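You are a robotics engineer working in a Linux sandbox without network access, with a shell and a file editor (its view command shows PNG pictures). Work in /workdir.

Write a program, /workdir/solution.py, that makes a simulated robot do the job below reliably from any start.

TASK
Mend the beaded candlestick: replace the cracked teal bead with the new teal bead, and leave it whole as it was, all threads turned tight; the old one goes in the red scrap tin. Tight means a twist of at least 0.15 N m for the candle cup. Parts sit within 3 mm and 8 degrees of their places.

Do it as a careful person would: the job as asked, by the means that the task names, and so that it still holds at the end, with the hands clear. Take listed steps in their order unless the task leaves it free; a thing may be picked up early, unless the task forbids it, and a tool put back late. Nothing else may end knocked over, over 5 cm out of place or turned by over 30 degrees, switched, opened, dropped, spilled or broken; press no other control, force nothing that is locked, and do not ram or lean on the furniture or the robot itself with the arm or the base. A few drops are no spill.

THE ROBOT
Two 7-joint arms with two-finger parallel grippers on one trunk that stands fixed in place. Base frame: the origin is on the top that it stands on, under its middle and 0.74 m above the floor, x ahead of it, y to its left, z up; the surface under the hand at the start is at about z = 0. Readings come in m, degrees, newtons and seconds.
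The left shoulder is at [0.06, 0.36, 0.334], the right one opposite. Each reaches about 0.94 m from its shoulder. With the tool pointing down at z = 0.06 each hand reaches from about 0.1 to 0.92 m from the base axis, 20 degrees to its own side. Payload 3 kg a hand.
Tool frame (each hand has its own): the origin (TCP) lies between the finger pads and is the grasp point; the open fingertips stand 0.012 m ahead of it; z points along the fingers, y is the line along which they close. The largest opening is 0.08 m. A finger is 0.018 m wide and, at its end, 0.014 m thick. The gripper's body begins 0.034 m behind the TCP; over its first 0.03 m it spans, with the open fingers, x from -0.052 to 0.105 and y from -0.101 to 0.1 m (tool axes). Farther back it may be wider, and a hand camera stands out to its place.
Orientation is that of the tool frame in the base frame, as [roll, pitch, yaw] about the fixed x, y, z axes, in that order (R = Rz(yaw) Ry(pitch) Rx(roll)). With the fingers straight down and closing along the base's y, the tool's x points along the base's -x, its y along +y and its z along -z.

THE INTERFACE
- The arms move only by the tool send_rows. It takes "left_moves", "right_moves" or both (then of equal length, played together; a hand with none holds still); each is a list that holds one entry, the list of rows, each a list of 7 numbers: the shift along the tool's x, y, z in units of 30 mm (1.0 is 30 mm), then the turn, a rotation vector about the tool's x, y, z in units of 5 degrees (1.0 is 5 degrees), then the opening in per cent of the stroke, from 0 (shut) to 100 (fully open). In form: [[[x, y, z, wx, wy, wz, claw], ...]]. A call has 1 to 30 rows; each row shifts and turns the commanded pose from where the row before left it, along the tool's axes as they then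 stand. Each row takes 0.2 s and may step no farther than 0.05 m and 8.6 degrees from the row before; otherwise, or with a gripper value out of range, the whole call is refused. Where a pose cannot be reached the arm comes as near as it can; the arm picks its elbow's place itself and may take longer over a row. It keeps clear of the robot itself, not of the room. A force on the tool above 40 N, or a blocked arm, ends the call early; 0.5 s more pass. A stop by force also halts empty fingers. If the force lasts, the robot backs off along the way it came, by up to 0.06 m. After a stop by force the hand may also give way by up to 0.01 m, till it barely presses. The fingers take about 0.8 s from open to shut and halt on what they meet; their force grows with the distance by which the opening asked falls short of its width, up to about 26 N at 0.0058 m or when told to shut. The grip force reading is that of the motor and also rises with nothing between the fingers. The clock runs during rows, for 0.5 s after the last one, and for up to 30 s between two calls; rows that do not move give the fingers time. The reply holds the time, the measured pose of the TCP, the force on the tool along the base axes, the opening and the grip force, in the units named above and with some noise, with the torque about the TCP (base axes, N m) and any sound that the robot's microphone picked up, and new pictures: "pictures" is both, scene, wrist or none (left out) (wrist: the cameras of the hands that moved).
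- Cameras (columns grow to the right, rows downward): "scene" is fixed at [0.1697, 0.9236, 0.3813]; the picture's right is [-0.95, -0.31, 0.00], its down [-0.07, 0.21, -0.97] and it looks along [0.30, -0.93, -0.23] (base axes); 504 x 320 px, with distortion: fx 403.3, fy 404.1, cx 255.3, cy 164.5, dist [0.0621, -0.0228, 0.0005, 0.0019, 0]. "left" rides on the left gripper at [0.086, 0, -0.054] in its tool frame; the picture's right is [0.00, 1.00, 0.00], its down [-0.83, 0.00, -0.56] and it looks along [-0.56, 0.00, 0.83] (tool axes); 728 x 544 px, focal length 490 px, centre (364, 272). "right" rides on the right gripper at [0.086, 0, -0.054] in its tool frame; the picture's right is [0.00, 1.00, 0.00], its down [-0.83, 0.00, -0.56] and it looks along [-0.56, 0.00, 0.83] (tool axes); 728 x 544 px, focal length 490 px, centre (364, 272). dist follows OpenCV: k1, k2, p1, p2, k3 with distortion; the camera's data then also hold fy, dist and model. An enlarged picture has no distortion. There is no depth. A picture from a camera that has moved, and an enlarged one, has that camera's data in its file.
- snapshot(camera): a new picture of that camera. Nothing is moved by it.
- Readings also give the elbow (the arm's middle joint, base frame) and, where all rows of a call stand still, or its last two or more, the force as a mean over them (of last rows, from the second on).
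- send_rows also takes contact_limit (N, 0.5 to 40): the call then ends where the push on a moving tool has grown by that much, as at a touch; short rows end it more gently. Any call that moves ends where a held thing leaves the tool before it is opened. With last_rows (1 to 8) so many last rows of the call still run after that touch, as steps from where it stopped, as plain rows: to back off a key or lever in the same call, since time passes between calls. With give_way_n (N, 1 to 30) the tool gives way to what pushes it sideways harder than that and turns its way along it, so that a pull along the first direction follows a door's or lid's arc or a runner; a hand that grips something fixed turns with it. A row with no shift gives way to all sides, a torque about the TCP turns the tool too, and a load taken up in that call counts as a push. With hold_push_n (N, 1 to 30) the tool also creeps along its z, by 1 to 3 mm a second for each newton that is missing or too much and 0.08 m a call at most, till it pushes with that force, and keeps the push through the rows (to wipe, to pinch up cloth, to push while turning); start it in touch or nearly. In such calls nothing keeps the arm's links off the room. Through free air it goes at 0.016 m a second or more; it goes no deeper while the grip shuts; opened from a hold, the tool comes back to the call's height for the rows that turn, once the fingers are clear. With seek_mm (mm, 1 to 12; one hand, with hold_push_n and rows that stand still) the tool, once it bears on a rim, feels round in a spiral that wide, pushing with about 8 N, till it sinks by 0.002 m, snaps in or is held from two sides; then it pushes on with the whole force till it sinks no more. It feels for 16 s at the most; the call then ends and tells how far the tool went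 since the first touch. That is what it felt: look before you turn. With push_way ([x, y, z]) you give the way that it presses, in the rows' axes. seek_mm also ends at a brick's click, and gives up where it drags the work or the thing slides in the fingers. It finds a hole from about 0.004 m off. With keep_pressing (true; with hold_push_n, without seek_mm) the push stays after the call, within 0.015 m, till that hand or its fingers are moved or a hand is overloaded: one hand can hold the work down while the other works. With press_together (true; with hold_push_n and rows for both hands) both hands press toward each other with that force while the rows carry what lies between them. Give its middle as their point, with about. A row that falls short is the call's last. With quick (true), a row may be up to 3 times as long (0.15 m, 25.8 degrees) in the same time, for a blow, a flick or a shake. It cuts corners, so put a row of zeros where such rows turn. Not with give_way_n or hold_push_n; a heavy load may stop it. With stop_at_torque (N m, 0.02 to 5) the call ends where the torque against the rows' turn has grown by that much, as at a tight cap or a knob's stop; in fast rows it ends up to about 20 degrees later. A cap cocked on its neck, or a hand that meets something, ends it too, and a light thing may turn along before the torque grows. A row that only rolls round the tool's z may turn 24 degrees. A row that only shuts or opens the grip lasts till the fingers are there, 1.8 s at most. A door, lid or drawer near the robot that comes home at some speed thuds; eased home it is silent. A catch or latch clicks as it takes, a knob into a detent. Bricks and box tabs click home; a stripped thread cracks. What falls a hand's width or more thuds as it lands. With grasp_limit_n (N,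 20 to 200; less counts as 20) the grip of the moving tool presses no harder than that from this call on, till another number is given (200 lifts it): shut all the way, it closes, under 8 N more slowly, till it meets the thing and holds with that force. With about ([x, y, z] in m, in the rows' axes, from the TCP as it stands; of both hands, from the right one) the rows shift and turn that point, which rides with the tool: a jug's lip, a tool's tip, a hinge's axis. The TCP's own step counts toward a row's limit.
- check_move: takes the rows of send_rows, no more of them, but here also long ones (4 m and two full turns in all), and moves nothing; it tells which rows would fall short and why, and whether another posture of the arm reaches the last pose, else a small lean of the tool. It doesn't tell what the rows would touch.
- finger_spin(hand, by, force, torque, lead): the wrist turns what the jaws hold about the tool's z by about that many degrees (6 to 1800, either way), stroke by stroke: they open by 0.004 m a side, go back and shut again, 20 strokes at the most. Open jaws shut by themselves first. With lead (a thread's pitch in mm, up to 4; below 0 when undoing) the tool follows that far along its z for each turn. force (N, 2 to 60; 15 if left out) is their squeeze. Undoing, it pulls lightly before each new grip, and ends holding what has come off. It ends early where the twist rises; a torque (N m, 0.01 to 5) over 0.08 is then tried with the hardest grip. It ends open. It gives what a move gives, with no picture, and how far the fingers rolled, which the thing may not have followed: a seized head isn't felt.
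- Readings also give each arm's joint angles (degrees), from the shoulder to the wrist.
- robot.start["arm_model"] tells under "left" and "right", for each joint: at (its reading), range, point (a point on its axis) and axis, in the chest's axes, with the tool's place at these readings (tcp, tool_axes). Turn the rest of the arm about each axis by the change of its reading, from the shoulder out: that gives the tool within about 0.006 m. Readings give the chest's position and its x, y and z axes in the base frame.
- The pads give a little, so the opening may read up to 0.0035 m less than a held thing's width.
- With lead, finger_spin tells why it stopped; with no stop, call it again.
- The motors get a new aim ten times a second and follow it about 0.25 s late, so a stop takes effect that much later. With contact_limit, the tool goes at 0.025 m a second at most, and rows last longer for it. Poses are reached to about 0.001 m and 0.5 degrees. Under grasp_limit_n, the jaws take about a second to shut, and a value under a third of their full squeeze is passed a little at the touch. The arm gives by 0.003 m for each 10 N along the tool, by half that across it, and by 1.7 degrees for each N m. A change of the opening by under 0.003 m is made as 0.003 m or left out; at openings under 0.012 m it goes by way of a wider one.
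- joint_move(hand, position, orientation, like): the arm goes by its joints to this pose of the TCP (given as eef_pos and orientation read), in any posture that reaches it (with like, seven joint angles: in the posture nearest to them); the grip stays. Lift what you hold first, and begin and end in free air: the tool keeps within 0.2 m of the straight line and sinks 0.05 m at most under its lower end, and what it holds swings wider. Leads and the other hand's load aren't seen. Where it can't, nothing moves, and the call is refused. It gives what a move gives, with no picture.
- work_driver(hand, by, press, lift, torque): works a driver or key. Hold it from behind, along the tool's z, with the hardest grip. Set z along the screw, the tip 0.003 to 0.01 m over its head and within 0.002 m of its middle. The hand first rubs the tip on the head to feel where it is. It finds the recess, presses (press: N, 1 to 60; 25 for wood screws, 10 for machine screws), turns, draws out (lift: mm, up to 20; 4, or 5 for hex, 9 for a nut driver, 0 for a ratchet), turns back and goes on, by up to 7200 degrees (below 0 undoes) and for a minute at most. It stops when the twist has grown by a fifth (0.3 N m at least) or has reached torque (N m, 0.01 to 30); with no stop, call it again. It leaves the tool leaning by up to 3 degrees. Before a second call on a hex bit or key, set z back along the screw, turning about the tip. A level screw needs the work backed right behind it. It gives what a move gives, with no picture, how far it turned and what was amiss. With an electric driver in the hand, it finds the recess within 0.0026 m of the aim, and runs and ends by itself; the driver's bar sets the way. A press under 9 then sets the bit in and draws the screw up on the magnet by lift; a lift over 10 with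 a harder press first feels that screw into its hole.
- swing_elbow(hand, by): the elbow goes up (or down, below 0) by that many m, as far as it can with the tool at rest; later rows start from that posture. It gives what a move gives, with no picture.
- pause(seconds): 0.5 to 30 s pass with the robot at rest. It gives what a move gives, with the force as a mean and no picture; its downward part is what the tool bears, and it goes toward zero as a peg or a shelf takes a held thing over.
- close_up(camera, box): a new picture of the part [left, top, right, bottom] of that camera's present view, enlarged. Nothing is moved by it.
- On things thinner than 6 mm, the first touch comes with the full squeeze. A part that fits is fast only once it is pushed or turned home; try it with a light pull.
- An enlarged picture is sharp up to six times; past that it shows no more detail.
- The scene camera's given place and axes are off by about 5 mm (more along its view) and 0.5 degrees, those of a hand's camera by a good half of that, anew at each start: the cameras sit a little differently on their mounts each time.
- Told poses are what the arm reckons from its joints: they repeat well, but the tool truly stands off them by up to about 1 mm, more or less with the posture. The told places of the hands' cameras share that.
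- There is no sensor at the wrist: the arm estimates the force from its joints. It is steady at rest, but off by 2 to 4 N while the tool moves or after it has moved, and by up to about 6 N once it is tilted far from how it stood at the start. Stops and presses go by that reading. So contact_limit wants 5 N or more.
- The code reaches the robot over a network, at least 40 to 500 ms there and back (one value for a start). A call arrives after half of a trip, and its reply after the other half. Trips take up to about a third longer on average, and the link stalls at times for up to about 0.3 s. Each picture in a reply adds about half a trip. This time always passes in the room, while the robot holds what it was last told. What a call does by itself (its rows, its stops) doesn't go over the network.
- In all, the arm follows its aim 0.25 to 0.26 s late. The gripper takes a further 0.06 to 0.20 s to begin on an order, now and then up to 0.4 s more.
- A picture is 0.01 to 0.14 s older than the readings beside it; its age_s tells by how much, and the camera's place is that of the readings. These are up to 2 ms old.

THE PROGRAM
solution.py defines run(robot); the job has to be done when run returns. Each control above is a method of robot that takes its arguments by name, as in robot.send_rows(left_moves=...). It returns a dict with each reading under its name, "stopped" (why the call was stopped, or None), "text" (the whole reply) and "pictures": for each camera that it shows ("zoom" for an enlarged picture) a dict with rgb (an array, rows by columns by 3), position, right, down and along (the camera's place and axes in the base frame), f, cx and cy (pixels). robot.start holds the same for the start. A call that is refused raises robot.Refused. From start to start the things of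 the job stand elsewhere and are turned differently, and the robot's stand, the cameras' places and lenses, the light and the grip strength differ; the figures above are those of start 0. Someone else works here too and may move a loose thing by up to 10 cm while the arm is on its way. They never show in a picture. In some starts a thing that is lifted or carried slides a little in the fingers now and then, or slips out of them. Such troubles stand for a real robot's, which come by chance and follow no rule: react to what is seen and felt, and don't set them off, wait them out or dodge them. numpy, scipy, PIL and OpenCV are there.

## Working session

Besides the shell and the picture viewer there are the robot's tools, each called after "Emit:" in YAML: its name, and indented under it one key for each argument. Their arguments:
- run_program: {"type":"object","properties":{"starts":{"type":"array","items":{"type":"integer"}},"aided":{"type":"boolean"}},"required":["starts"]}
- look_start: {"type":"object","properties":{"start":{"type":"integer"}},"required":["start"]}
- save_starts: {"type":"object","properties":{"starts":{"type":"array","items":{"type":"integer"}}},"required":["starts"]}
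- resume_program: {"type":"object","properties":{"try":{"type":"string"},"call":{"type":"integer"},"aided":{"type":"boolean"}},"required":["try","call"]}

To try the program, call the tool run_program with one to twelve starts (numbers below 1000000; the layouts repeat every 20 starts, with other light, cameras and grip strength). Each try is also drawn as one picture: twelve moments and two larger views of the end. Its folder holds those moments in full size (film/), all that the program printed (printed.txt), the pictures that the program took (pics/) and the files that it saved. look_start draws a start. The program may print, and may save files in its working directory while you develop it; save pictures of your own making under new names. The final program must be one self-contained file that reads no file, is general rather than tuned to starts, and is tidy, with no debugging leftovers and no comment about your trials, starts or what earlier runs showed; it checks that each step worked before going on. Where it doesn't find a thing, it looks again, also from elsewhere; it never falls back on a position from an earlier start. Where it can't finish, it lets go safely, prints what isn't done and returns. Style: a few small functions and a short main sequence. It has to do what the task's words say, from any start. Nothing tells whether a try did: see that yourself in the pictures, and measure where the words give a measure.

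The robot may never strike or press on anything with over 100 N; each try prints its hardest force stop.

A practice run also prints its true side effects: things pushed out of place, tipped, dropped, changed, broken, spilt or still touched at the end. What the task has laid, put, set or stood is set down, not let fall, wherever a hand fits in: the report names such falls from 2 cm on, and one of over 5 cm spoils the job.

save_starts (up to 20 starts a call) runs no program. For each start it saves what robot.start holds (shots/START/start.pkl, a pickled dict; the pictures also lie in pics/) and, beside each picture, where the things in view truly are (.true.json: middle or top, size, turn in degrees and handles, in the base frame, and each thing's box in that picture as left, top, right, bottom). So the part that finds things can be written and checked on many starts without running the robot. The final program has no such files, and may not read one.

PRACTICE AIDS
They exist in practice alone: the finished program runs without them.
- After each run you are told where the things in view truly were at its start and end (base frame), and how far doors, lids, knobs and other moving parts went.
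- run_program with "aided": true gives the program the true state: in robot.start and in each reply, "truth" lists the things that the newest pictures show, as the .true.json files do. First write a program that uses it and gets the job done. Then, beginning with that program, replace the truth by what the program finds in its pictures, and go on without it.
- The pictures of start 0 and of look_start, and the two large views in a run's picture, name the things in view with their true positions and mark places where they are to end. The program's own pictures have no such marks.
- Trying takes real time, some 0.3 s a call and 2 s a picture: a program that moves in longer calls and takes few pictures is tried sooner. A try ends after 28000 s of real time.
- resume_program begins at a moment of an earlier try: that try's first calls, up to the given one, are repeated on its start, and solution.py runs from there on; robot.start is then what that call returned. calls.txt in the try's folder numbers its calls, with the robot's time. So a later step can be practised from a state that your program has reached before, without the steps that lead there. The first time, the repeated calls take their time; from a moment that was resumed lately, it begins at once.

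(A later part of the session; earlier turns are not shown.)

```bash
cd /workdir/dev; cat p2_arm.py
```

```text
def tool_axes(heading, tilt):
    """Fingers down and the camera toward `heading`, then the fingers swung that way by `tilt`."""
    return Rot.from_euler('ZY', [heading, -tilt], degrees=True).as_matrix() @ np.diag([1.0, -1.0, -1.0])


def homeward(p):
    """The heading from p to the shoulder: the wrist is at ease with the camera on that side."""
    return 180 + np.degrees(np.arctan2(p[..., 1] - SHOULDER[1], p[..., 0] - SHOULDER[0]))


def at_height(point, z):
    return np.r_[point[:2], z]


def finger_drop(tilt):
    """How far the fingertips reach below the TCP."""
    return 0.012 * np.cos(np.radians(tilt)) + 0.009 * abs(np.sin(np.radians(tilt)))


def grip_point(part, pose, heading, tilt):
    """Where the TCP holds the part, the fingertips staying above its lowest point."""
    point = posed(UP * part.waist, pose) - 0.004 * tool_axes(heading, tilt)[:, 2]
    return at_height(point, max(point[2], shape_of(part, pose)[:, 2].min() + finger_drop(tilt) + 0.0008))


class Arm:
    """One arm. Moves are planned from the measured place, so each takes out the error of the last."""

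    def __init__(self, robot, name):
        self.robot, self.name = robot, name
        self.width = 0.08
        self.note(robot.start)
        self.aim_axes = self.axes

    def note(self, reply):
        self.reply = reply
        self.pos = np.array(reply[self.name + '_eef_pos'])
        self.axes = Rot.from_euler('xyz', reply[self.name + '_orientation'], degrees=True).as_matrix()
        self.joints = reply[self.name + '_joint angles']
        self.opening = reply[self.name + '_opening']
        self.force = np.array(reply[self.name + '_force'])
        self.twist = reply[self.name + '_wrist_torque'][2]
        about = homeward(self.pos) - self.joints[6]
        self.heading = about + (np.degrees(np.arctan2(self.axes[0, 1], -self.axes[1, 1])) - about + 180) % 360 - 180
        self.tilt = np.degrees(np.arcsin(self.axes[2, 0]))

    def send(self, steps, **options):
        """Plays steps given as (shift, turn) in the tool's axes; tells whether they ran to their end."""
        for i in range(0, len(steps), 30):
            shifts, turns = np.array(steps[i:i + 30], float).transpose(1, 0, 2)
            rows = np.c_[shifts / 0.03, turns / 5, np.full(len(turns), min(self.width / 0.0008, 100))]
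            self.note(self.robot.send_rows(**{self.name + '_moves': [rows.tolist()]}, **options))
            if self.reply['stopped'] or 'out of reach' in self.reply['text']:
                if turns.any() or "row's line" not in self.reply['text']:
                    self.aim_axes = self.axes
                if 'left the tool' in self.reply['text']:
                    raise Surprise('the part slipped from the fingers')
                return False
            for turn in Rot.from_rotvec(turns, degrees=True).as_matrix():
                self.aim_axes = self.aim_axes @ turn
        return True

    def through(self, *stops, step=0.045):
        """Moves through stops given as (position, heading, tilt)."""
        steps, pos, axes = [], self.pos, self.aim_axes
        here = np.r_[pos, self.heading, self.tilt]
        for stop in stops:
            there = np.hstack(stop)
            count = int(max(np.linalg.norm((there - here)[:3]) / step, np.hypot(*(there - here)[3:]) / 7.5)) + 1
            for point in np.linspace(here, there, count + 1)[1:]:
                new_axes = tool_axes(*point[3:])
                steps.append((axes.T @ (point[:3] - pos), Rot.from_matrix(axes.T @ new_axes).as_rotvec(degrees=True)))
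                pos, axes = point[:3], new_axes
            here = there
        return self.send(steps + [REST] * 3)

    def along(self, points, **options):
        """One row to each point, without turning."""
        return self.send([(shift, (0, 0, 0)) for shift in np.diff([self.pos, *points], axis=0) @ self.aim_axes], **options)

    def to(self, pos, step=0.025):
        return self.along([*np.linspace(self.pos, pos, int(np.linalg.norm(pos - self.pos) / step) + 2)[1:], pos, pos])

    def lower(self, point, gentle=()):
        """Straight down to the point or to a touch, slowly near the `gentle` heights."""
        heights = [max(self.pos[2], point[2] + 0.001)]
        while heights[-1] > point[2]:
            slow = any(abs(heights[-1] - z) < 0.007 for z in gentle)
            heights.append(max(heights[-1] - (0.0013 if slow else 0.005), point[2]))
        return self.along([at_height(point, z) for z in heights], contact_limit=7)

    def repose(self, joints):
        """Takes the posture nearest to these joint angles, the hand ending as it stands."""
        try:
            self.note(self.robot.joint_move(hand=self.name, position=self.pos.tolist(), like=joints,
                                            orientation=self.reply[self.name + '_orientation']))
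            self.aim_axes = self.axes
        except self.robot.Refused:
            pass        # the posture that it has will do

    def rise(self):
        if self.pos[2] < TRAVEL_Z - 0.005:
            self.to(at_height(self.pos, TRAVEL_Z))

    def untwist(self):
        """Sets a twisted shoulder straight, in free air."""
        if abs(self.joints[2]) > 60:
            self.rise()
            self.through((np.array([0.33, 0.05, 0.33]), 235, 0))
            self.repose([55, 0, 0, 115, 0, 60, 0])

    def travel(self, pos, heading, tilt=0, by_way_of=()):
        """Up, then across at a safe height."""
        self.rise()
        halfway = (self.heading + heading) / 2, (self.tilt + tilt) / 2
        return self.through(*[(point, *halfway) for point in by_way_of], (pos, heading, tilt))

    def grip(self, width, rows=1, **options):
        self.width = width
        return self.send([REST] * rows, **options)

    def twirl(self, down, turn, rest=0):
        """Turns the upright hand clockwise on its way down, then rests for some rows."""
        count = int(np.clip(abs(turn) / 5, 1, 10))
        return self.send([((0, 0, down / count), (0, 0, turn / count))] * count + [REST] * rest)

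    def press(self, depth):
        """Presses down on what is held, then gives way to the sideways force that this makes."""
        free = self.force
        return self.twirl(depth, 0, rest=2) and self.along([self.pos + at_height(self.force - free, 0) * 0.0003])

    def fingers(self):
        """Two boxes round the fingers, in the tool's axes."""
        box = np.array(list(product((-0.012, 0.012), self.opening / 2 + np.array([-0.002, 0.04]), (-0.034, 0.013))))
        return [box, box * (1, -1, 1)]


def arm_spheres(tcp, heading, tilt, opening):
    """Forearm (the first twelve), hand and camera as spheres (x, y, z, radius) for n poses; the last is the wrist."""
    body = [(x, y, z, 0.012) for x in (-0.02, 0.02) for y in np.linspace(-0.092, 0.092, 9) for z in (-0.046, -0.067, -0.088)]
    fingers = [(0, side * (opening / 2 + out), z, radius) for side in (-1, 1)
               for out, z, radius in ((0.005, 0.002, 0.012), (0.012, -0.02, 0.015))]
    body += [(-0.04, y, z, 0.015) for y in (-0.012, 0.012) for z in (-0.066, -0.085)]
    rest = [(0.095, 0, -0.065, 0.025), (0.06, 0, -0.08, 0.015), (0.045, 0.045, -0.125, 0.03), (0.045, -0.045, -0.125, 0.03),
            (0, 0, -0.13, 0.05), (0, 0, -0.25, 0.055), (0, 0, -0.207, 0.06)]
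    local = np.array(body + fingers + rest)
    axes = Rot.from_euler('z', np.reshape(heading, (-1, 1)), degrees=True).as_matrix() @ tool_axes(0, tilt)
    hand = tcp[:, None] + local[:, :3] @ axes.transpose(0, 2, 1)
    wrist, along, forearm = hand[:, -1], axes[:, :, 2], []
    for lean in (-0.17, 0, 0.17):       # the arm picks its elbow's place itself
        to_elbow = unit(0.55 * (SHOULDER - wrist) + 0.22 * UP + lean * unit(np.cross(UP, SHOULDER - wrist)))
        side = unit(np.cross(along, to_elbow))
        joint = wrist + 0.088 * np.cross(side, along)
        forearm += [joint + across * side + back * to_elbow for across in (0, 0.08) for back in (0, 0.09)]
    centres = np.concatenate([np.stack(forearm, 1), hand], 1)
    radii = np.broadcast_to(np.r_[np.full(len(forearm), 0.055), local[:, 3]], centres.shape[:2])
    return np.dstack([centres, radii])


def gap(spheres, posts):
    """The least room between spheres (..., n, 4) and upright cylinders (x, y, radius, top)."""
    room = np.full(spheres.shape[:-2], np.inf)
    for x, y, radius, top in posts:
        beside = np.hypot(spheres[..., 0] - x, spheres[..., 1] - y) - radius - spheres[..., 3]
        above = spheres[..., 2] - spheres[..., 3] - top
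        room = np.minimum(room, np.maximum(beside, 2 * above).min(-1))
    return room


def open_width(part):
    return min(2 * part.radius + 0.02, 0.08)


class Bench:
    """What is known about where things stand, and where that leaves room for the hand."""

    ROBOT = [(0.06, 0.36, 0.12, 0.7), (0.06, -0.36, 0.11, 0.7), (0.0, 0.0, 0.04, 1.0), (0.02, 0.0, 0.07, 0.12)]

    def __init__(self):
        self.board = self.peg = None
        self.at = {}        # poses of the things that stand on their own
        self.stack = [OLD, SPACER, ORANGE, PAN, CUP]
        self.shunned = []   # headings of the hand with which the present step has failed

    def in_tin(self, point):
        return TIN in self.at and within(point[..., :3], self.at[TIN], (0.1, 0.08))

    def floor(self, thing, point):
        if thing is not TIN and self.in_tin(point):
            return TIN_FLOOR
        return MAT_Z if within(point[:3], self.board, BOARD) else 0.0

    def in_front(self, point):
        """Whether the point lies between the robot and the leaflet, whose drawings look like the parts."""
        return 0.1 < point[0] < self.board[0] + 0.19 and abs(point[1] - self.board[1]) < 0.45

    def clouds(self, without=()):
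        """The shapes of all that is known, with room for what lies in the tin and for the loosened cup."""
        return [posed(cloud, pose) + UP * more for thing, pose in self.at.items() if thing not in without
                for _, cloud in solids_of(thing, self.stack) for more in {0, {TIN: 0.015, STICK: THREAD}.get(thing, 0)}]

    def posts(self, without=()):
        """All that stands in the hand's way, as upright cylinders."""
        posts = [] if self.peg is None else [(*self.peg[:2], 0.004, 0.028)]
        for thing, pose in self.at.items():
            if thing in without:
                continue
            if thing is STICK:
                shape = [(0.046, 0.021), (0.033, 0.029), (0.022, 0.082), (0.005, ROD_TOP)]
                shape += [(part.radius, part.seat + part.height) for part in self.stack]
            elif thing is TIN:
                shape = [(0.068, 0.04), (0.045, 0.06)]
            else:
                cloud = shape_of(thing, pose)
                pose = (cloud.min(0) + cloud.max(0)) / 2
                shape = [(np.linalg.norm((cloud - pose)[:, :2], axis=1).max(), cloud[:, 2].max())]
            posts += [(*pose[:2], *entry) for entry in shape]
        return posts

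    def grid(self, step, margin):
        """Points all over the mat, and how far each is from its edge."""
        half = np.divide(BOARD, 2)
        local = np.array(list(product(*[np.linspace(-h, h, int(2 * h / step) + 1) for h in half - margin], [0])))
        return posed(local, self.board), (half - np.abs(local[:, :2])).min(1)

    def rate(self, tcp, heading, tilt, opening, posts):
        """How good the poses are, about in metres of room; below zero they collide or are out of reach."""
        spheres = arm_spheres(tcp, heading, tilt, opening)
        leaflet = self.board[0] + 0.155 + 0.5 * spheres[..., 2]       # it leans back behind the board
        to_leaflet = (0.89 * (leaflet - spheres[..., 0]) - spheres[..., 3]).min(-1)
        room = np.min([gap(spheres, posts), gap(spheres[:, 12:], self.ROBOT), to_leaflet], 0)
        wrist = spheres[:, -1, :3] - SHOULDER
        spans = np.linalg.norm([wrist, wrist + np.outer(TRAVEL_Z - tcp[:, 2], UP)], axis=2)
        reach = np.minimum(0.785 - spans.max(0), spans.min(0) - 0.35)
        strain = ((heading - homeward(tcp) - 15) / 120) ** 2
        rating = np.minimum(np.minimum(room, 0.025), reach / 2) + 0.05 * np.minimum(room, 0.06) - 0.002 * strain
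        for failed in self.shunned:
            rating = np.where((np.abs(heading - failed) < 20) & (rating > 0), rating * 0.4, rating)
        return rating

    def best_headings(self, part, points, tilt, posts):
        """The best heading of the hand for the part standing at each point, and its rating."""
        swings = np.arange(-135, 136, 15) if tilt > 30 else np.arange(-90, 181, 15)
        headings = homeward(points)[:, None] + swings
        tcp = np.repeat(points + UP * grip_point(part, np.zeros(6), 0, tilt), len(swings), 0)
        rating = self.rate(tcp, headings.ravel(), tilt, open_width(part), posts).reshape(headings.shape)
        best = np.arange(len(points)), np.argmax(rating, 1)
        return headings[best], rating[best]

    def heading_for(self, part, point, tilt, without=()):
        headings, _ = self.best_headings(part, point[None, :3], tilt, self.posts([part, *without]))
        return headings[0]

    def grip_for(self, part):
        """Heading and tilt of the hand for picking up the part, and the tilt at which it then stands upright.

        A standing part is best taken with the tilt that the rod asks for, a fallen one so that it can be stood up.
        """
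        pose, posts = self.at[part], self.posts([part])
        lean, toward = lean_of(part, pose)
        home, options = homeward(pose), []
        if self.floor(part, pose) < MAT_Z:
            posts += [(*point[:2], 0.01, MAT_Z) for point in self.grid(0.015, 0.008)[0] if np.linalg.norm(point - pose[:3]) < 0.15]
        for tilt in (part.tilt, 0, 25, -15, -25, 50):
            lowest, highest = (-135, 135) if tilt > 30 else (-95, 200)
            ways = [(home + swing, 0) for swing in range(lowest, highest + 1, 15)]
            if lean > STANDING:
                ways = [(home + np.clip((toward + turn - home + 128) % 360 - 128, lowest, highest), way)
                        for turn, way in ((0, 1), (180, -1))] + [(heading, 0) for heading, _ in ways if part in BEADS]
            for heading, way in ways:
                if way and abs((heading - toward + 90 * way - 90 + 180) % 360 - 180) > 25:
                    continue
                rating = self.rate(grip_point(part, pose, heading, tilt)[None], heading, tilt, open_width(part), posts)[0]
                standing = np.clip(tilt + way * lean, -30, 60)
                left = lean - abs(standing - tilt) if lean > STANDING else 20 * (tilt != part.tilt) + abs(tilt - part.tilt) / 10
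                options.append((min(rating, 0.008) + 0.01 * rating - 2e-5 * max(left, 5), heading, tilt, standing))
        return max(options)[1:]

    def spot_for(self, part, tilts, following=()):
        """A free spot on the mat for grips with these tilts; it leaves room for the new bead and the parts that follow."""
        posts, hands = self.posts([part, *following]), []
        grid, to_edge = self.grid(0.015, 0.035)

        def hand_at(item, spot, tilt):
            heading = self.best_headings(item, spot[None], tilt, [post for post in posts if np.hypot(*(post[:2] - spot[:2])) > 0.005])[0][0]
            return arm_spheres(grip_point(item, upright(spot, spot[2]), heading, tilt)[None], heading, tilt, open_width(item))[0]

        if NEW in self.at:
            hands.append(hand_at(NEW, self.at[NEW][:3], NEW.tilt))
        for item in [*following, part]:
            room = gap(np.c_[grid, np.full(len(grid), item.radius)][:, None], posts) - 0.008
            room = np.minimum(room, to_edge - 0.005 - item.radius)
            for hand in hands:
                room = np.minimum(room, [gap(hand, [(*s[:2], item.radius, MAT_Z + item.height)]) - 0.005 for s in grid])
            free = room > min(0, room.max() - 0.005)
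            spots, rating = grid[free], room[free] + 0.005
            for tilt in tilts if item is part else (0, item.tilt):
                rating = np.minimum(rating, self.best_headings(item, spots, tilt, posts)[1])
            spot = spots[np.argmax(rating - 0.01 * np.linalg.norm(spots - self.at[STICK][:3], axis=1))]
            hands.append(hand_at(item, spot, item.tilt))
            posts.append((*spot[:2], item.radius, MAT_Z + item.height))
        return spot

    def round_tin(self, start, end):
        """A waypoint, where one is needed, that keeps a carried part from passing over the tin."""
        tin, way = self.at[TIN][:2], (end - start)[:2]
        along = (tin - start[:2]) @ way / max(way @ way, 1e-6)
        if not 0.1 < along < 0.9 or np.linalg.norm(start[:2] + along * way - tin) > 0.1:
            return []
        sides = [at_height(tin + side * 0.115 * unit(way)[::-1] * (1, -1), TRAVEL_Z) for side in (-1, 1)]
        return [min(sides, key=lambda point: abs(point[0] - max(self.board[0], 0.28)))]
```

```bash
cd /workdir/dev; cat p3_sight.py
```

```text
def sample(image, pixels):
    pixels = np.float32(pixels)
    values = cv2.remap(image, pixels[..., 0], pixels[..., 1], cv2.INTER_LINEAR, borderMode=cv2.BORDER_CONSTANT)
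    return values.reshape(pixels.shape[:-1])


def chroma_of(picture):
    """The logarithms of red over green and green over blue; they hardly change with the light."""
    return -np.diff(np.log(cv2.GaussianBlur(np.float32(picture['rgb']), (0, 0), 0.8) + 8), axis=2)


class View:
    """A picture of the hand camera. `mount` is the camera's true shift and turn from its told place."""

    def __init__(self, picture, mount, grey, hand):
        self.picture, self.mount = picture, mount
        self.chroma = chroma_of(picture) - np.float32(grey)
        green = cv2.GaussianBlur(np.float32(picture['rgb'][..., 1]), (0, 0), 0.6)
        glare = np.clip((green / max(np.percentile(green, 99.8), 220) - 0.87) * 8, 0, 1)      # brass that mirrors a lamp
        self.tint = {}
        for colour, hue in HUES.items():
            along, across = (self.chroma @ np.float32(flat(hue + turn)[:2]) for turn in (0, 90))
            tint = np.clip(along - 1.5 * np.abs(across), glare if colour == 'brass' else 0, 0.6)
            self.tint[colour] = cv2.morphologyEx(tint, cv2.MORPH_CLOSE, np.ones((5, 5), np.uint8))
        self.clear = ~self.cover(hand, grow=10)

    def frame(self, mount=None):
        mount = self.mount if mount is None else mount
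        axes = np.array([self.picture[name] for name in ('right', 'down', 'along')], float).T
        return self.picture['position'] + axes @ mount[:3], axes @ Rot.from_rotvec(mount[3:], degrees=True).as_matrix()

    def project(self, points, mount=None):
        position, axes = self.frame(mount)
        local = (points - position) @ axes
        return local[..., :2] / np.maximum(local[..., 2:], 0.01) * self.picture['f'] + (self.picture['cx'], self.picture['cy']) - 0.5

    def onto(self, pixels, z):
        """Where the pixels' rays meet the height z."""
        position, axes = self.frame()
        rays = np.c_[(pixels + 0.5 - (self.picture['cx'], self.picture['cy'])) / self.picture['f'], np.ones(len(pixels))] @ axes.T
        return position + rays * (z - position[2]) / np.minimum(rays[:, 2:], -0.05)

    def cover(self, clouds, grow=0, mount=None):
        """The pixels that show these convex clouds."""
        mask = np.zeros(self.chroma.shape[:2], np.uint8)
        for cloud in clouds:
            cv2.fillConvexPoly(mask, cv2.convexHull(np.int32(np.round(self.project(cloud, mount)))), 1)
        return cv2.dilate(mask, np.ones((2 * grow + 1,) * 2, np.uint8)) > 0

    def past(self, clouds):
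        """The view without what these clouds hide."""
        view = copy(self)
        view.clear = self.clear & ~self.cover(clouds, grow=2)
        return view

    def edges(self, solids, pose, mount, reach):
        """Seeks the colour's edge across the solids' outline.

        Gives the outline's points, their outward normals, the edge pixels, and how many points were in sight and in all.
        """
        own = self.cover([posed(cloud, pose) for _, cloud in solids], mount=mount)
        own, in_sight = np.float32(own), np.float32(self.clear)
        steps, found, seen, total = np.arange(-reach - 2, reach + 2.1, 0.25), [np.zeros((0, 7))], 0, 0
        for colour, cloud in (solid for solid in solids if solid[0]):
            pixels = np.float32(self.project(posed(cloud, pose), mount))
            hull = cv2.convexHull(pixels, returnPoints=False)[:, 0]
            hull = np.r_[hull, hull[0]]
            run = np.r_[0, np.cumsum(np.linalg.norm(np.diff(pixels[hull], axis=0), axis=1))]
            points = np.stack([np.interp(np.linspace(0, run[-1], 90, endpoint=False), run, c) for c in cloud[hull].T], 1)
            pixels = self.project(posed(points, pose), mount)
            normals = unit(np.roll(pixels, -1, 0) - np.roll(pixels, 1, 0))[:, ::-1] * (1, -1)
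            outside = (pixels + 4 * normals)[None]
            outer = sample(own, outside)[0] == 0
            usable = outer & (sample(in_sight, outside)[0] == 1)
            tint = sample(self.tint[colour], pixels[:, None] + steps[:, None] * normals[:, None])
            drop = tint[:, :-16] - tint[:, 16:]
            best = np.argmax(drop - 0.05 * np.abs(steps[8:-8]) / reach, 1)
            across = np.take_along_axis(tint, best[:, None] + np.arange(17), 1)
            depth = across[:, :1] - across[:, -1:]
            offset = steps[best] + 0.25 * (np.clip((across - across[:, -1:]) / np.maximum(depth, 0.01), 0, 1).sum(1) - 0.5)
            found.append(np.c_[points, normals, pixels + offset[:, None] * normals][usable & (depth[:, 0] > 0.18)])
            seen, total = seen + usable.sum(), total + outer.sum()
        return (*np.split(np.concatenate(found), [3, 5], axis=1), seen, total)

    def guesses(self, thing):
        """Places, best first, where a patch of the thing's colour and size shows."""
        tinted = np.float32((self.tint[thing.colour] > (0.5 if thing is ORANGE else 0.28)) & self.clear)
        near = cv2.dilate(tinted, np.ones((15, 15), np.uint8))
        spots = self.onto(3 * np.argwhere(near[::3, ::3])[:, ::-1], MAT_Z + thing.waist)[:30000]
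        if not len(spots):
            return
        ring = flat(np.arange(0, 360, 15)) * thing.radius
        core, inner, outer = (sample(tinted, self.project(spots[:, None] + ring * size)).mean(1) for size in (0.35, 0.8, 1.3))
        score = 0.3 * core + 0.7 * inner - outer
        while score.max() > 0.2:
            around = np.linalg.norm(spots - spots[np.argmax(score)], axis=1)
            yield spots[(around < thing.radius / 2) & (score > score.max() - 0.1)].mean(0)
            score[around < thing.radius] = 0

    def board(self):
        """The middle and the turn of the grey mat, or None: the best match of its outline in a plan of the bench."""
        step, corner = 0.004, np.array([-0.1, -0.7, MAT_Z])
        plan = self.project(corner + step * np.stack([*np.mgrid[:220, :380], np.zeros((220, 380))], -1))
        grey = sample(np.float32(np.where(np.linalg.norm(self.chroma, axis=2) < 0.13, 1, -1) * self.clear), plan)
        around, best = step * np.stack([*np.mgrid[-85:86, -85:86], np.zeros((171, 171))], -1), (0.55, None)
        for turn in np.arange(-120, -60, 1.0):
            outer, edge, inner = (within(around, np.r_[np.zeros(5), turn], np.add(BOARD, more)) for more in (0.02, 0, -0.02))
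            outline = np.float32(2 * edge - outer - 1.0 * inner)
            match = cv2.filter2D(grey, -1, outline / np.abs(outline).sum(), borderType=cv2.BORDER_CONSTANT)
            if match.max() > best[0]:
                best = match.max(), np.r_[corner + step * np.r_[np.unravel_index(np.argmax(match), match.shape), 0], 0, 0, turn]
        return best[1]


def fit(views, solids, pose, freedom, reaches=(14, 6, 3)):
    """Fits the solids' outline to the views. `freedom` tells how far the pose, then the mount, may be off.

    Gives the pose, the mount, and the share of the outline in sight that lies on an edge.
    """
    first = np.r_[pose, views[0].mount]
    spread = np.diag(np.r_[freedom, np.zeros(12 - len(freedom))])[:, np.flatnonzero(freedom)]
    change = np.zeros(spread.shape[1])

    def misses(change):
        x = first + spread @ change
        return np.concatenate([((view.project(posed(points, x), x[6:]) - pixels) * normals).sum(1)
                               for view, (points, normals, pixels, _, _) in zip(views, found)])

    def costs(change):
        off = misses(change) * 4 / reach
        weight = reach / 2 * np.sqrt(12 * len(views) / max(len(off), 1))      # neighbouring points err alike
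        return np.r_[weight * np.sign(off) * np.sqrt(np.log1p(off ** 2)), change]

    for reach in reaches:
        found = [view.edges(solids, *np.split(first + spread @ change, 2), reach) for view in views]
        change = least_squares(costs, change).x
    seen, total = np.sum([entry[3:] for entry in found], 0)
    return *np.split(first + spread @ change, 2), (np.abs(misses(change)) < 1.5).sum() / max(seen, total / 2, 1)
```

```bash
cd /workdir/dev; cat old/p4_job.py
```

```text
class Eye:
    """Finds things with the hand camera and keeps the bench up to date."""

    def __init__(self, robot, arm, bench):
        self.robot, self.arm, self.bench = robot, arm, bench
        self.mount, self.grey = np.zeros(6), None
        self.load = []      # the held part's shape in the tool's axes

    def look(self):
        picture = self.robot.snapshot(camera='right')['pictures']['right']
        if self.grey is None:
            self.grey = np.percentile(chroma_of(picture)[100:380, 150:580], 20, axis=(0, 1))
        hand = [self.arm.pos + cloud @ self.arm.axes.T for cloud in self.arm.fingers() + self.load]
        return View(picture, self.mount, self.grey, hand)

    def hover(self, point, heading):
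        """Looks down from over the point with the hand upright."""
        home = homeward(point)
        self.arm.travel(at_height(point, TRAVEL_Z), np.clip(heading, home - 70, home + 170))
        return self.look()

    def find(self, view, thing):
        """Seeks the thing where it was last seen, then all over the picture."""
        bench = self.bench
        hidden = view.cover(bench.clouds([thing, TIN] if thing is OLD else [thing]), grow=2)
        solids = solids_of(thing, [part for part in bench.stack if part is not CUP])
        turns = (0, 45, 90, 135) if thing is TIN else (0,)
        guesses = (np.r_[at_height(spot, bench.floor(thing, spot)), 0, 0, bench.board[5] + turn]
                   for spot in view.guesses(thing, hidden) for turn in turns)
        best = 0.45, None
        for guess in chain([bench.at[thing]] if thing in bench.at else [], guesses):
            pose, _, quality = fit([view], solids, guess, (0.02, 0.02, 0, 0, 0, 30 * (thing is TIN)), hidden)
            if quality > best[0] and pose[0] < bench.board[0] + 0.2:      # farther back are the leaflet's drawings
                best = quality, pose
            if best[0] > 0.7:
                break
        if best[1] is not None:
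            bench.at[thing] = best[1]
        return best[1] is not None

    def survey(self, things):
        """Looks down on the board from one place after another till the things are found."""
        for lookout in LOOKOUTS:
            self.arm.travel(np.array(lookout), 180, 27)
            view = self.look()
            board = view.board()
            self.bench.board = self.bench.board if board is None else board
            if self.bench.board is not None:
                things = [thing for thing in things if not self.find(view, thing)]
                if not things:
                    return
        raise Trouble('cannot find the ' + ' and the '.join(thing.name for thing in things))

    def confirm(self, view, thing):
        """Takes the thing's exact place from the view."""
        last = self.bench.at[thing]
        if not self.find(view, thing) or np.linalg.norm((self.bench.at[thing] - last)[:2]) > 0.02:
            raise Surprise(f'the {thing.name} is not where it was')
        return self.bench.at[thing]

    def strays(self, view):
        """Whether anything shows on the board where nothing should be."""
        tinted = (np.max(list(view.tint.values()), 0) > 0.35) & view.clear & ~view.cover(self.bench.clouds(), grow=12)
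        return within(view.onto(np.argwhere(tinted)[:, ::-1], MAT_Z), self.bench.board, np.subtract(BOARD, 0.03)).sum() > 200

    def lift_of(self, view, part):
        """How far the part stands over its seat on the rod; None if it is not on the rod."""
        seat = np.r_[self.bench.at[STICK][:2], part.seat, 0, 0, 0]
        if part is not CUP:
            return 0.0 if fit([view], solids_of(part), seat, (0.001, 0.001), reaches=(5, 3))[2] > 0.22 else None
        pan = view.cover([PAN.pieces[0] + at_height(seat, PAN.seat)], grow=1)
        fits = [fit([view], solids_of(CUP)[:1], seat + np.r_[UP * lift, 0, 0, 0], (0.0001, 0.0001, 0.005), pan, (7, 3, 3))
                for lift in np.linspace(0, THREAD, 3)]
        pose, _, quality = max(fits, key=lambda entry: entry[2])
        return pose[2] - CUP.seat if quality > 0.3 else None

    def calibrate(self):
        """Finds how the camera sits on the hand from three views of the whole candlestick."""
        views = []
        for swing in (-70, 150, 30):
            views.append(self.hover(self.bench.at[STICK], homeward(self.bench.at[STICK]) + swing))
            last = self.bench.at[STICK]
            pose, _, quality = fit(views[-1:], solids_of(STICK, self.bench.stack), last, CALIBRATION, reaches=(30, 10, 3))
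            if quality < 0.5:
                raise Surprise('the candlestick is not where it was')
            self.bench.at[STICK] = pose
        pose, mount, quality = fit(views, solids_of(STICK, self.bench.stack), pose, CALIBRATION, reaches=(30, 10, 3, 3))
        if quality < 0.65:
            raise Surprise('the views of the candlestick disagree')
        self.bench.at[STICK], self.mount = pose, mount


def grip_point(part, base, heading, tilt):
    """Where the TCP holds a part whose underside is at `base`."""
    return base[:3] + UP * part.rise - flat(heading) * 0.004 * np.sin(np.radians(tilt))


class Job:
    def __init__(self, robot):
        self.robot, self.arm, self.bench = robot, Arm(robot, 'right'), Bench()
        self.eye = Eye(robot, self.arm, self.bench)
        self.things = [STICK, TIN, NEW, PAN, OLD, ORANGE, CUP, SPACER]
        self.held, self.held_tilt, self.wary, self.tight_lift = None, 0, True, 0.0

    def do(self, step, *args):
        """Runs a step; after a surprise it finds out how things stand and tries the step anew."""
        for attempt in range(6):
            self.wary = attempt < 3
            try:
                if attempt:
                    self.take_stock()
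                return step(*args)
            except Surprise as surprise:
                print(f'Looking again: {surprise}.')
        raise Trouble('no success after several tries')

    def take_stock(self):
        bench = self.bench
        if self.held and self.arm.opening < self.arm.width + 0.002:
            self.let_go()
        self.eye.survey([thing for thing in self.things if thing in bench.at])
        for part in [p for p in self.things if p not in bench.at and p not in bench.stack and p is not self.held]:
            view = self.eye.hover(bench.at[STICK], homeward(bench.at[STICK]))
            self.eye.confirm(view, STICK)
            if self.eye.lift_of(view, part) is None:
                self.eye.survey([part])
            else:
                bench.stack.append(part)

    def come_over(self, point, heading, thing=None):
        """Hovers over the point and makes sure that all stands as was thought."""
        view = self.eye.hover(point, heading)
        self.check_grip()
        if thing:
            self.eye.confirm(view, thing)
        if self.wary and self.eye.strays(view):
            raise Surprise('something has been moved')
        return view

    def descend(self, point, heading, tilt):
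        """Turns the hand at a safe height, then goes straight down to the point."""
        if not (self.arm.through((at_height(point, TRAVEL_Z), heading, tilt)) and self.arm.to(point)):
            raise Surprise('the hand cannot get there')

    def reach(self, point):
        """The last of the way down to a grip, feeling for anything in the way."""
        for _ in range(2):
            if self.arm.lower(point) or self.arm.pos[2] < point[2] + 0.003:
                self.arm.to(point)
                return
            self.arm.to(self.arm.pos + UP * 0.004)
        raise Surprise('something is in the way of the fingers')

    def touch_down(self, point):
        """Lowers the held part till it bears, which should be with the TCP about at the point."""
        for _ in range(2):
            self.arm.lower(point - UP * 0.005, gentle=[point[2]])
            self.check_grip()
            if self.arm.pos[2] < point[2] + 0.01:
                return
            self.arm.to(self.arm.pos + UP * 0.004)
        raise Surprise(f'something is in the way of the {self.held.name}')

    def grasp(self, part, base):
        arm, bench = self.arm, self.bench
        arm.grip(2 * part.radius - 0.009, grasp_limit_n=24)
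        bench.at.pop(part, None)
        bench.stack = [other for other in bench.stack if other is not part]
        self.held, self.held_tilt = part, round(arm.tilt)
        self.eye.load = [(piece + base[:3] - arm.pos) @ arm.axes for _, piece in solids_of(part)]
        if abs(arm.opening - 2 * part.radius + 0.002) > 0.004:
            self.let_go()
            raise Surprise(f'the fingers did not get the {part.name}')

    def check_grip(self):
        if self.held and self.arm.opening < self.arm.width + 0.002:
            raise Surprise(f'the {self.held.name} is no longer in the fingers')

    def let_go(self):
        part, self.held, self.eye.load = self.held, None, []
        self.arm.grip(2 * part.radius + 0.012)

    def prepare(self):
        """Puts the idle left arm out of the way and finds everything."""
        left = Arm(self.robot, 'left')
        left.to(np.array([0.30, 0.66, 0.52]), step=0.04)
        left.repose([20, -30, -70, 120, -30, 85, -40])
        self.eye.survey([STICK, TIN, NEW])
        self.bench.peg = self.bench.at[NEW]     # the new bead stands on a peg
        self.do(self.eye.calibrate)
        self.eye.survey([STICK, TIN, NEW])
        self.tight_lift = self.do(self.cup_lift)

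    def take_off(self, part):
        """Draws the topmost part off the rod."""
        arm, bench = self.arm, self.bench
        seat = part.seat + THREAD * (part is CUP)
        heading, _ = bench.heading_for(part, at_height(bench.at[STICK], seat), part.tilt, [STICK])
        self.come_over(bench.at[STICK], heading, STICK)
        base = at_height(bench.at[STICK], seat)
        point = grip_point(part, base, heading, part.tilt)
        arm.width = open_width(part)
        self.descend(at_height(point, max(point[2] + 0.03, 0.2)), heading, part.tilt)
        self.reach(point - UP * 0.0025 * (part is SPACER))
        self.grasp(part, base)
        arm.to(at_height(arm.pos, ROD_TOP + 0.012 + part.rise), step=0.008)
        self.check_grip()

    def pick(self, part):
        """Picks up a standing part, if there is room with the lean that the rod asks for."""
        arm, bench = self.arm, self.bench
        options = [(*bench.heading_for(part, bench.at[part], tilt), tilt) for tilt in (part.tilt, 0, 25, -15)]
        heading, _, tilt = next((option for option in options if option[1] > 0.008), max(options, key=lambda o: o[1]))
        arm.width = open_width(part)
        self.come_over(bench.at[part], heading, part)
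        self.descend(grip_point(part, bench.at[part], heading, tilt) + UP * 0.06, heading, tilt)
        base = self.eye.confirm(self.eye.look(), part)
        point = grip_point(part, base, heading, tilt)
        arm.to(point + UP * (part.height + 0.003))
        self.reach(point)
        self.grasp(part, base)
        arm.to(point + UP * 0.04, step=0.012)
        self.check_grip()

    def take(self, part):
        if part in self.bench.stack:
            self.take_off(part)
        elif part is not self.held:
            self.pick(part)

    def set_down(self, following=()):
        """Stands the held part on a free spot of the mat."""
        part, tilt, bench = self.held, self.held_tilt, self.bench
        spot = bench.spot_for(part, {tilt, part.tilt}, following)
        heading, _ = bench.heading_for(part, spot, tilt)
        self.come_over(spot, heading)
        point = grip_point(part, spot, heading, tilt)
        self.descend(point + UP * 0.03, heading, tilt)
        self.touch_down(point)
        self.let_go()
        self.arm.to(point + UP * 0.06)
        bench.at[part] = np.r_[spot, 0, 0, 0]
        self.eye.confirm(self.eye.look(), part)

    def park(self, part):
        if part not in self.bench.at:
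            self.take(part)
            self.set_down([other for other in self.bench.stack if other.tilt > part.tilt and other is not OLD])

    def scrap(self):
        """Lays the cracked bead in the tin, the fingers closing along its length."""
        arm, bench = self.arm, self.bench
        while OLD not in bench.at or not bench.in_tin(bench.at[OLD]):
            self.take(OLD)
            lowest = homeward(bench.at[TIN]) - 60
            heading = lowest + (bench.at[TIN][5] + 90 - lowest) % 180
            self.come_over(bench.at[TIN], heading, TIN)
            point = at_height(bench.at[TIN], TIN_FLOOR + 0.026)
            self.descend(point + UP * 0.05, heading, 20)
            self.touch_down(point)
            self.let_go()
            arm.to(point + UP * 0.08)
            if not self.eye.find(self.eye.look(), OLD):
                raise Surprise('the cracked bead does not show in the tin')
        self.things.remove(OLD)
        del bench.at[OLD]

    def thread(self, part):
        """Puts the part on the rod and down to its seat."""
        arm, bench = self.arm, self.bench
        if part in bench.stack:
            return
        self.take(part)
        if abs(self.held_tilt - part.tilt) > 3:
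            self.set_down()
            self.pick(part)
        seat = part.seat + THREAD * (part is CUP)
        heading, _ = bench.heading_for(part, at_height(bench.at[STICK], seat), part.tilt, [STICK])
        self.come_over(bench.at[STICK], heading, STICK)
        point = grip_point(part, at_height(bench.at[STICK], seat), heading, part.tilt)
        tip = ROD_TOP + part.rise
        self.descend(at_height(point, tip + 0.015), heading, part.tilt)
        arm.lower(point - UP * 0.005, gentle=[tip, point[2]])
        if arm.pos[2] > point[2] + 0.002:
            arm.grip(arm.width, rows=2, hold_push_n=5, seek_mm=5, push_way=(arm.aim_axes.T @ -UP).tolist())
        if arm.pos[2] > point[2] + 0.004:
            arm.lower(at_height(arm.pos, point[2] - 0.005), gentle=[point[2]])
        self.check_grip()
        if abs(arm.pos[2] - point[2] - 0.002) > 0.006:
            raise Surprise(f'the {part.name} did not come to its seat')
        self.let_go()
        view = self.eye.hover(bench.at[STICK], heading)
        self.eye.confirm(view, STICK)
        if self.eye.lift_of(view, part) is None:
            raise Surprise(f'the {part.name} does not show on the rod')
        bench.stack.append(part)

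    def cup_lift(self):
        """Looks at the cup: how far it stands over its tight place."""
        stick = self.bench.at[STICK]
        lift = self.eye.lift_of(self.come_over(stick, homeward(stick) + 30, STICK), CUP)
        if lift is None:
            self.bench.stack.remove(CUP)
            raise Surprise('the cup does not show on the rod')
        return lift - self.tight_lift

    def round_cup(self, lift, swing):
        """Brings the open fingers round the cup."""
        point = at_height(self.bench.at[STICK], CUP.seat + lift + CUP.rise)
        self.arm.width = 0.042
        self.descend(point + UP * 0.028, homeward(point) + swing, 0)
        self.reach(point)

    def stroke(self, turn, push=0.0, sink=0.0):
        """Grips the cup, presses, turns it clockwise and goes back open, `sink` lower. Gives the twist that it took."""
        arm = self.arm
        arm.grip(0, grasp_limit_n=200)
        end = arm.pos - UP * sink
        went = abs(arm.opening - 2 * CUP.radius + 0.002) < 0.004 and (not push or arm.press(push))
        went = went and arm.twirl(max(sink, 0), turn, rest=2)
        loaded = arm.twist
        arm.grip(0.042, rows=3)
        twist = loaded - arm.twist
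        if not (went and arm.twirl(min(sink, 0) - push, -turn) and (not push or arm.to(end))):
            raise Surprise('the cup cannot be turned')
        return twist

    def unscrew(self):
        lift = self.cup_lift()
        self.round_cup(lift, -70)
        if lift < PITCH:
            self.stroke(-75, push=0.0055)
        for _ in range(int((THREAD - lift + PITCH) / PITCH * 1.5 + 1)):
            self.stroke(-240, sink=-0.0007)
        if self.cup_lift() < THREAD - 0.0012:
            raise Surprise('the cup has not come free')

    def screw(self):
        """Runs the cup nearly home by eye, then tightens it by feel, pressing so that the foot stays put."""
        self.thread(CUP)
        for _ in range(5):
            lift = self.cup_lift()
            if lift < 0.0006:
                break
            turn = (0.85 * lift - 0.0002) / PITCH * 360
            count = int(turn / 240) + 1
            self.round_cup(lift, 170)
            for _ in range(count):
                self.stroke(turn / count, 0.0015, turn / count / 360 * PITCH)
        self.round_cup(lift, 40)
        twists = [0, 0, 0]
        while len(twists) < 24 and np.mean(twists[-3:]) < TIGHT:
            twists.append(self.stroke(25, push=0.006))
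        if np.mean(twists[-3:]) < TIGHT or self.cup_lift() > 0.001:
            raise Surprise('the cup is not tight')

    def withdraw(self):
        """Sets down what is still held and takes the hand away."""
        try:
            self.wary = False
            if self.held and self.arm.opening > self.arm.width + 0.002:
                self.set_down()
        except Surprise:
            print('The part in the hand may not stand on the mat.')
        self.arm.travel(np.array(LOOKOUTS[0]), 180, 27)


def run(robot):
    job = Job(robot)
    steps = [('unscrew the cup', job.unscrew)]
    steps += [(f'take off the {part.name}', job.park, part) for part in (CUP, PAN, ORANGE, SPACER)]
    steps += [('lay the cracked bead in the tin', job.scrap)]
    steps += [(f'put on the {part.name}', job.thread, part) for part in (NEW, SPACER, ORANGE, PAN)]
    steps += [('screw the cup on tight', job.screw)]
    try:
        job.prepare()
        while steps:
            job.do(*steps[0][1:])
            steps.pop(0)
        print('The candlestick is mended.')
    except (Trouble, robot.Refused) as trouble:
        print(f'Stopped: {trouble}. Not done:', ', '.join(step[0] for step in steps))
    job.withdraw()
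```

```bash
cd /workdir/dev; cat wrap.py; cat vt.py; cat t20.py; cat f.sh; cat tw.py; cat x6.py; cat ed.py; sed -n '/def board/,/^def /p' old/p3_sight.py
```

```text
# ---------------------------------------------------------------- practice only
import pickle as _pickle, re as _re, sys as _sys, traceback as _tb


class _Spy:
    def __init__(s, robot):
        s.robot, s.start, s.Refused = robot, robot.start, robot.Refused
        s.log, s.last, s.out, s.n, s.job = [], {}, open('debug.txt', 'w'), 0, None

    def where(s):
        f, names, part = _sys._getframe(2), [], ''
        while f:
            me = f.f_locals.get('self')
            if isinstance(me, (Job, Eye)) and f.f_code.co_name not in ('do', 'look', 'traced'):
                names.append(f.f_code.co_name)
                if isinstance(me, Job):
                    s.job = me
                if not part and isinstance(f.f_locals.get('part'), Thing):
                    part = f.f_locals['part'].name
            f = f.f_back
        return '.'.join(names[::-1]) + ' ' + part

    def changes(s, reply):
        txt = []
        for t in reply.get('truth') or []:
            c, n = t.get('centre') or t.get('top'), t['name']
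            if 'leaflet' in n or 'white' in n or 'board' in n or (n == 'brass spacer' and abs(c[2] - 0.041) < 0.003):
                continue
            v, o = (tuple(int(round(x * 1000)) for x in c), t.get('tilt'), int(t['yaw'])), s.last.get(n)
            if o is None or v[0] != o[0] or o[1] != v[1] or abs(o[2] - v[2]) > 2:
                txt.append('%s %s t%s y%d' % (n.replace('candlestick ', '').replace('large ', '').replace('candle ', '').replace('drip ', '').replace('brass ', '').replace('red ', '').split()[0], ','.join(map(str, v[0])), v[1], v[2]))
                s.last[n] = v
        return ' | '.join(txt)

    def say(s, *a):
        s.out.write(' '.join(map(str, a)) + '\n'); s.out.flush()

    def __getattr__(s, name):
        def call(**kw):
            tag = s.where()
            r = getattr(s.robot, name)(**kw)
            s.n += 1
            if name == 'snapshot':
                p = dict(r['pictures'][kw['camera']]); p['png'] = cv2.imencode('.png', p.pop('rgb')[..., ::-1])[1]
                j = s.job; a = j.arm
                s.log.append(dict(tag=tag, pic=p, pos=a.pos, axes=a.axes, heading=a.heading, tilt=a.tilt, opening=a.opening, time=a.reply['time_s'], truth=r.get('truth'), call=s.n,
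                                  mount=j.eye.mount.copy(), grey=j.eye.grey, load=[c[::7] for c in j.eye.load], held=j.held and j.held.name, board=j.bench.board,
                                  at={k.name: v.copy() for k, v in j.bench.at.items()}, stack=[k.name for k in j.bench.stack]))
                s.say('%3d SHOT %d %s ~ %s' % (s.n, len(s.log) - 1, tag, s.changes(r)))
                return r
            side = 'left' if 'left_moves' in kw or kw.get('hand') == 'left' else 'right'
            f = lambda v, k=1: ' '.join(('%.' + str(k) + 'f') % x for x in v)
            t = ' / '.join(l for l in r['text'].split('\n') if l and not l.startswith(('left_', 'right_', 'chest', 'time_s', 'right joints', 'left joints', 'truth')))
            t = _re.sub(r'stopped in row (\d+) \(right hand\): ', r'STOP\1 ', t).replace('the force on the tool changed by as much as was asked', 'touch')
            t = _re.sub(r'; the commanded pose now lies[^/]*', ' (line)', t).replace('; the commanded pose is now the measured one', ' (meas)')
            A = Rot.from_euler('xyz', r[side + '_orientation'], degrees=True).as_matrix()
            s.say('%3d t=%.0f %s %s[%s] h%.0f/%.0f F[%s] Tz%.2f op%.1f/%.0f q[%s] %s ~ %s' % (
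                s.n, r['time_s'], tag, side[0], f(np.array(r[side + '_eef_pos']) * 1000), np.degrees(np.arctan2(A[0, 1], -A[1, 1])) % 360, np.degrees(np.arcsin(A[2, 0])),
                f(r[side + '_force'], 0), r[side + '_wrist_torque'][2], r[side + '_opening'] * 1000, r[side + '_finger_force'], f(r[side + '_joint angles'], 0), t[:300], s.changes(r)))
            return r
        return call


def _traced(cls, name, show):
    plain = getattr(cls, name)
    def traced(self, *a, **k):
        out = plain(self, *a, **k)
        _SPY.say('    #', name, show(self, out, *a))
        return out
    setattr(cls, name, traced)


_plain_run, _plain_fit, _plain_print, _Q = run, fit, print, []


def fit(*a, **k):
    out = _plain_fit(*a, **k); _Q.append(round(float(out[2]), 2)); return out


def _qs():
    q = _Q[:]; del _Q[:]; return q


def print(*a):
    _plain_print(*a); _SPY.say('    !!', *a)


_traced(Eye, 'find', lambda e, out, view, t: '%s %s %s q%s' % (t.name, out, np.round(e.bench.at[t][:3] * 1000, 1) if t in e.bench.at else None, _qs()))
_traced(Eye, 'lift_of', lambda e, out, view, t: '%s %s q%s' % (t.name, out if out is None else round(out * 1000, 2), _qs()))
_traced(Eye, 'calibrate', lambda e, out: '%s %s q%s' % (np.round(e.mount[:3] * 1000, 1), e.mount[3:].round(2), _qs()))
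_traced(Job, 'stroke', lambda j, out, turn, *a: 'turn %.0f twist %.2f' % (turn, out))
_traced(Bench, 'heading_for', lambda b, out, part, point, tilt, *a: '%s %s tilt %s: %.0f rating %.1f' % (part.name, np.round(point[:3] * 1000), tilt, out[0], out[1] * 1000))


def run(robot):
    global _SPY
    _SPY = _Spy(robot)
    try:
        (globals().get('_experiment') or _plain_run)(_SPY)
        _SPY.snapshot(camera='right')
    except Exception:
        _SPY.say(_tb.format_exc()); raise
    finally:
        _pickle.dump(_SPY.log, open('log.pkl', 'wb'))
import pickle, glob, time, sys
from logs import load, bgr, sheet, label
for _f in ('p1_things', 'p2_arm', 'p3_sight', 'p4_job'): exec(open('/workdir/dev/%s.py' % _f).read())
np.set_printoptions(suppress=True, linewidth=200)
ALL = {t.name: t for t in (STICK, TIN, CUP, PAN, ORANGE, SPACER, OLD, NEW)}
def mk(e, mount=None, grey=None):
    pic = dict(e['pic']); pic['rgb'] = bgr(e)[..., ::-1].copy()
    a = Arm.__new__(Arm); a.opening = e['opening']
    hand = [e['pos'] + c @ e['axes'].T for c in a.fingers() + e.get('load', [])]
    grey = e['grey'] if grey is None else grey
    if grey is None: grey = np.percentile(chroma_of(pic)[100:380, 150:580], 20, axis=(0, 1))
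    return View(pic, e['mount'] if mount is None else mount, grey, hand)
def bench_of(e):
    b = Bench(); b.board = e['board']; b.at = {ALL[k]: v for k, v in e['at'].items()}; b.stack = [ALL[k] for k in e['stack']]
    return b
def eye_of(e):
    return Eye(None, None, bench_of(e))
TN = {STICK: 'foot', TIN: 'tin', CUP: 'cup', PAN: 'pan', ORANGE: 'orange', SPACER: 'spacer', OLD: 'cracked', NEW: 'new teal'}
def truth(e, thing):
    for t in e['truth'] or []:
        c = t.get('centre') or t['top']
        if TN[thing] in t['name'] and not (thing is SPACER and abs(c[2] - 0.041) < 0.003):
            return np.r_[c, t['yaw'], t.get('tilt', 0)]
XY = (0.02, 0.02)
FULL = [OLD, SPACER, ORANGE, PAN, CUP]
def overlay(v, solids, pose, mount=None, hidden=None, zoom=3, pad=15, size=None):
    mount = v.mount if mount is None else mount
    pass
    pts, n, px, seen, total = v.edges(solids, pose, mount, 3)
    allp = np.concatenate([v.project(posed(c, pose), mount) for _, c in solids])
    c = (allp.min(0) + allp.max(0)) / 2; half = (allp.max(0) - allp.min(0)).max() / 2 + pad
    size = size or 380; z = size / (2 * half)
    M = np.float32([[z, 0, size / 2 - z * c[0]], [0, z, size / 2 - z * c[1]]])
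    im = cv2.warpAffine(v.picture['rgb'][..., ::-1].copy(), M, (size, size), flags=cv2.INTER_CUBIC)
    T = lambda p: np.int32(np.round((p * z + M[:, 2]) * 16))
    for _, cl in solids:
        cv2.polylines(im, [cv2.convexHull(T(v.project(posed(cl, pose), mount)))], True, (255, 0, 0), 1, cv2.LINE_AA, 4)
    for p in T(px): cv2.circle(im, tuple(int(a) for a in p), 20, (0, 255, 0), -1, cv2.LINE_AA, 4)
    return im
from vt import *
BEST = []
for run in sorted(glob.glob('/workdir/runs/02[356]_start*')):
    run = run.split('/')[-1]; L = load(run); e = L[0]; v = mk(e)
    t = [t for e2 in L for t in e2['truth'] or [] if 'board' in t['name']]
    t0 = time.time(); b = v.board()
    print(run, None if b is None else np.r_[b[:2] * 1000, b[5]].round(0), t and (t[0]['centre'][:2], t[0]['yaw']), round(time.time() - t0, 2), BEST[-1:])
#!/bin/bash
# compact view of a debug log, only foot and cup truth
sed -e 's/ q\[[^]]*\]//' -e 's/[|~] \(new\|spacer\|orange\|pan\|scrap\|cracked\) [^|]*//g' -e 's/ t0 / /g' | cut -c1-${1:-170}
import re, sys
for run in sys.argv[1:]:
    foot = cup = 0; rows = []; out = []
    for l in open('/workdir/runs/%s/debug.txt' % run):
        m = re.search(r'foot \S+ t\S+ y(-?\d+)', l); foot = int(m[1]) if m else foot
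        m = re.search(r'cup \S+ t\S+ y(-?\d+)', l); cup = int(m[1]) if m else cup
        m = re.search(r'r\[\S+ \S+ (\S+)\] h\S+ F\[(\S+) (\S+) (\S+)\] Tz(\S+) op(\S+)/(\d+)', l)
        if m: rows.append([float(x) for x in m.groups()])
        m = re.search(r'# stroke turn ([123]\d) twist (\S+)', l)
        if m:
            ld = [r for r in rows[-8:] if r[5] < 35]; fr = [r for r in rows[-4:] if r[5] > 35][0]
            out.append('%s(%d|f%d|%d,%d,%d>%d|dz%.1f)' % (m[2], (cup - foot) % 360, foot, ld[-1][1] - fr[1], ld[-1][2] - fr[2], ld[-2][3] - fr[3], ld[-1][3] - fr[3], ld[-1][0] - ld[-2][0])); g = ld[-1][6]
    print(run, 'grip', g, ' '.join(out[-int(12):]))


def _experiment(robot):
    job = Job(robot); robot.job = job
    arm, bench = job.arm, job.bench
    bench.at[STICK] = np.r_[0.3373, 0.1442, 0.012, 0, 0, 0]
    F = lambda: np.array(arm.reply['right_force'])
    point = at_height(bench.at[STICK], 0.1922)
    job.round_cup(0.0002, 40)
    h = arm.heading
    for k in range(11):
        arm.grip(0.042, rows=2)
        free = F()
        arm.grip(0, grasp_limit_n=200)
        point[:2] = arm.pos[:2]
        arm.twirl(0.008, 0, rest=2)
        load = F() - free
        arm.send([(arm.aim_axes.T @ at_height(load * 0.00025, 0), (0, 0, 0)), REST, REST])
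        load2 = F() - free
        arm.twirl(0, 30, rest=2)
        loaded, load3 = arm.twist, F()
        arm.grip(0.042, rows=3)
        robot.say('    # twist %.2f' % (loaded - arm.twist), load.round(1), load2.round(1), (load3 - F()).round(1))
        arm.twirl(-0.008, -30)
        arm.to(point)
def sub(f, a, b):
    s = open(f).read(); assert s.count(a) == 1, (f, a, s.count(a)); open(f, 'w').write(s.replace(a, b))
def between(f, a, b, new):
    s = open(f).read(); i = s.index(a); j = s.index(b, i + 1) if b else len(s); open(f, 'w').write(s[:i] + new + s[j:])
    def board(self):
        """The middle and the turn of the grey mat, or None."""
        grey = np.uint8((np.linalg.norm(self.chroma, axis=2) < 0.13) & self.clear)
        grey = cv2.morphologyEx(grey, cv2.MORPH_OPEN, np.ones((7, 7), np.uint8))
        for contour in cv2.findContours(grey, cv2.RETR_EXTERNAL, cv2.CHAIN_APPROX_SIMPLE)[0]:
            middle, size, turn = cv2.minAreaRect(np.float32(self.onto(contour[:, 0], MAT_Z)[:, :2]))
            if np.allclose(sorted(size)[::-1], BOARD, atol=0.035):
                return np.r_[middle, MAT_Z, 0, 0, turn + 90 * (size[1] > size[0])]
        return None


def fit(views, solids, pose, freedom, hidden=None, reaches=(14, 6, 3)):
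```

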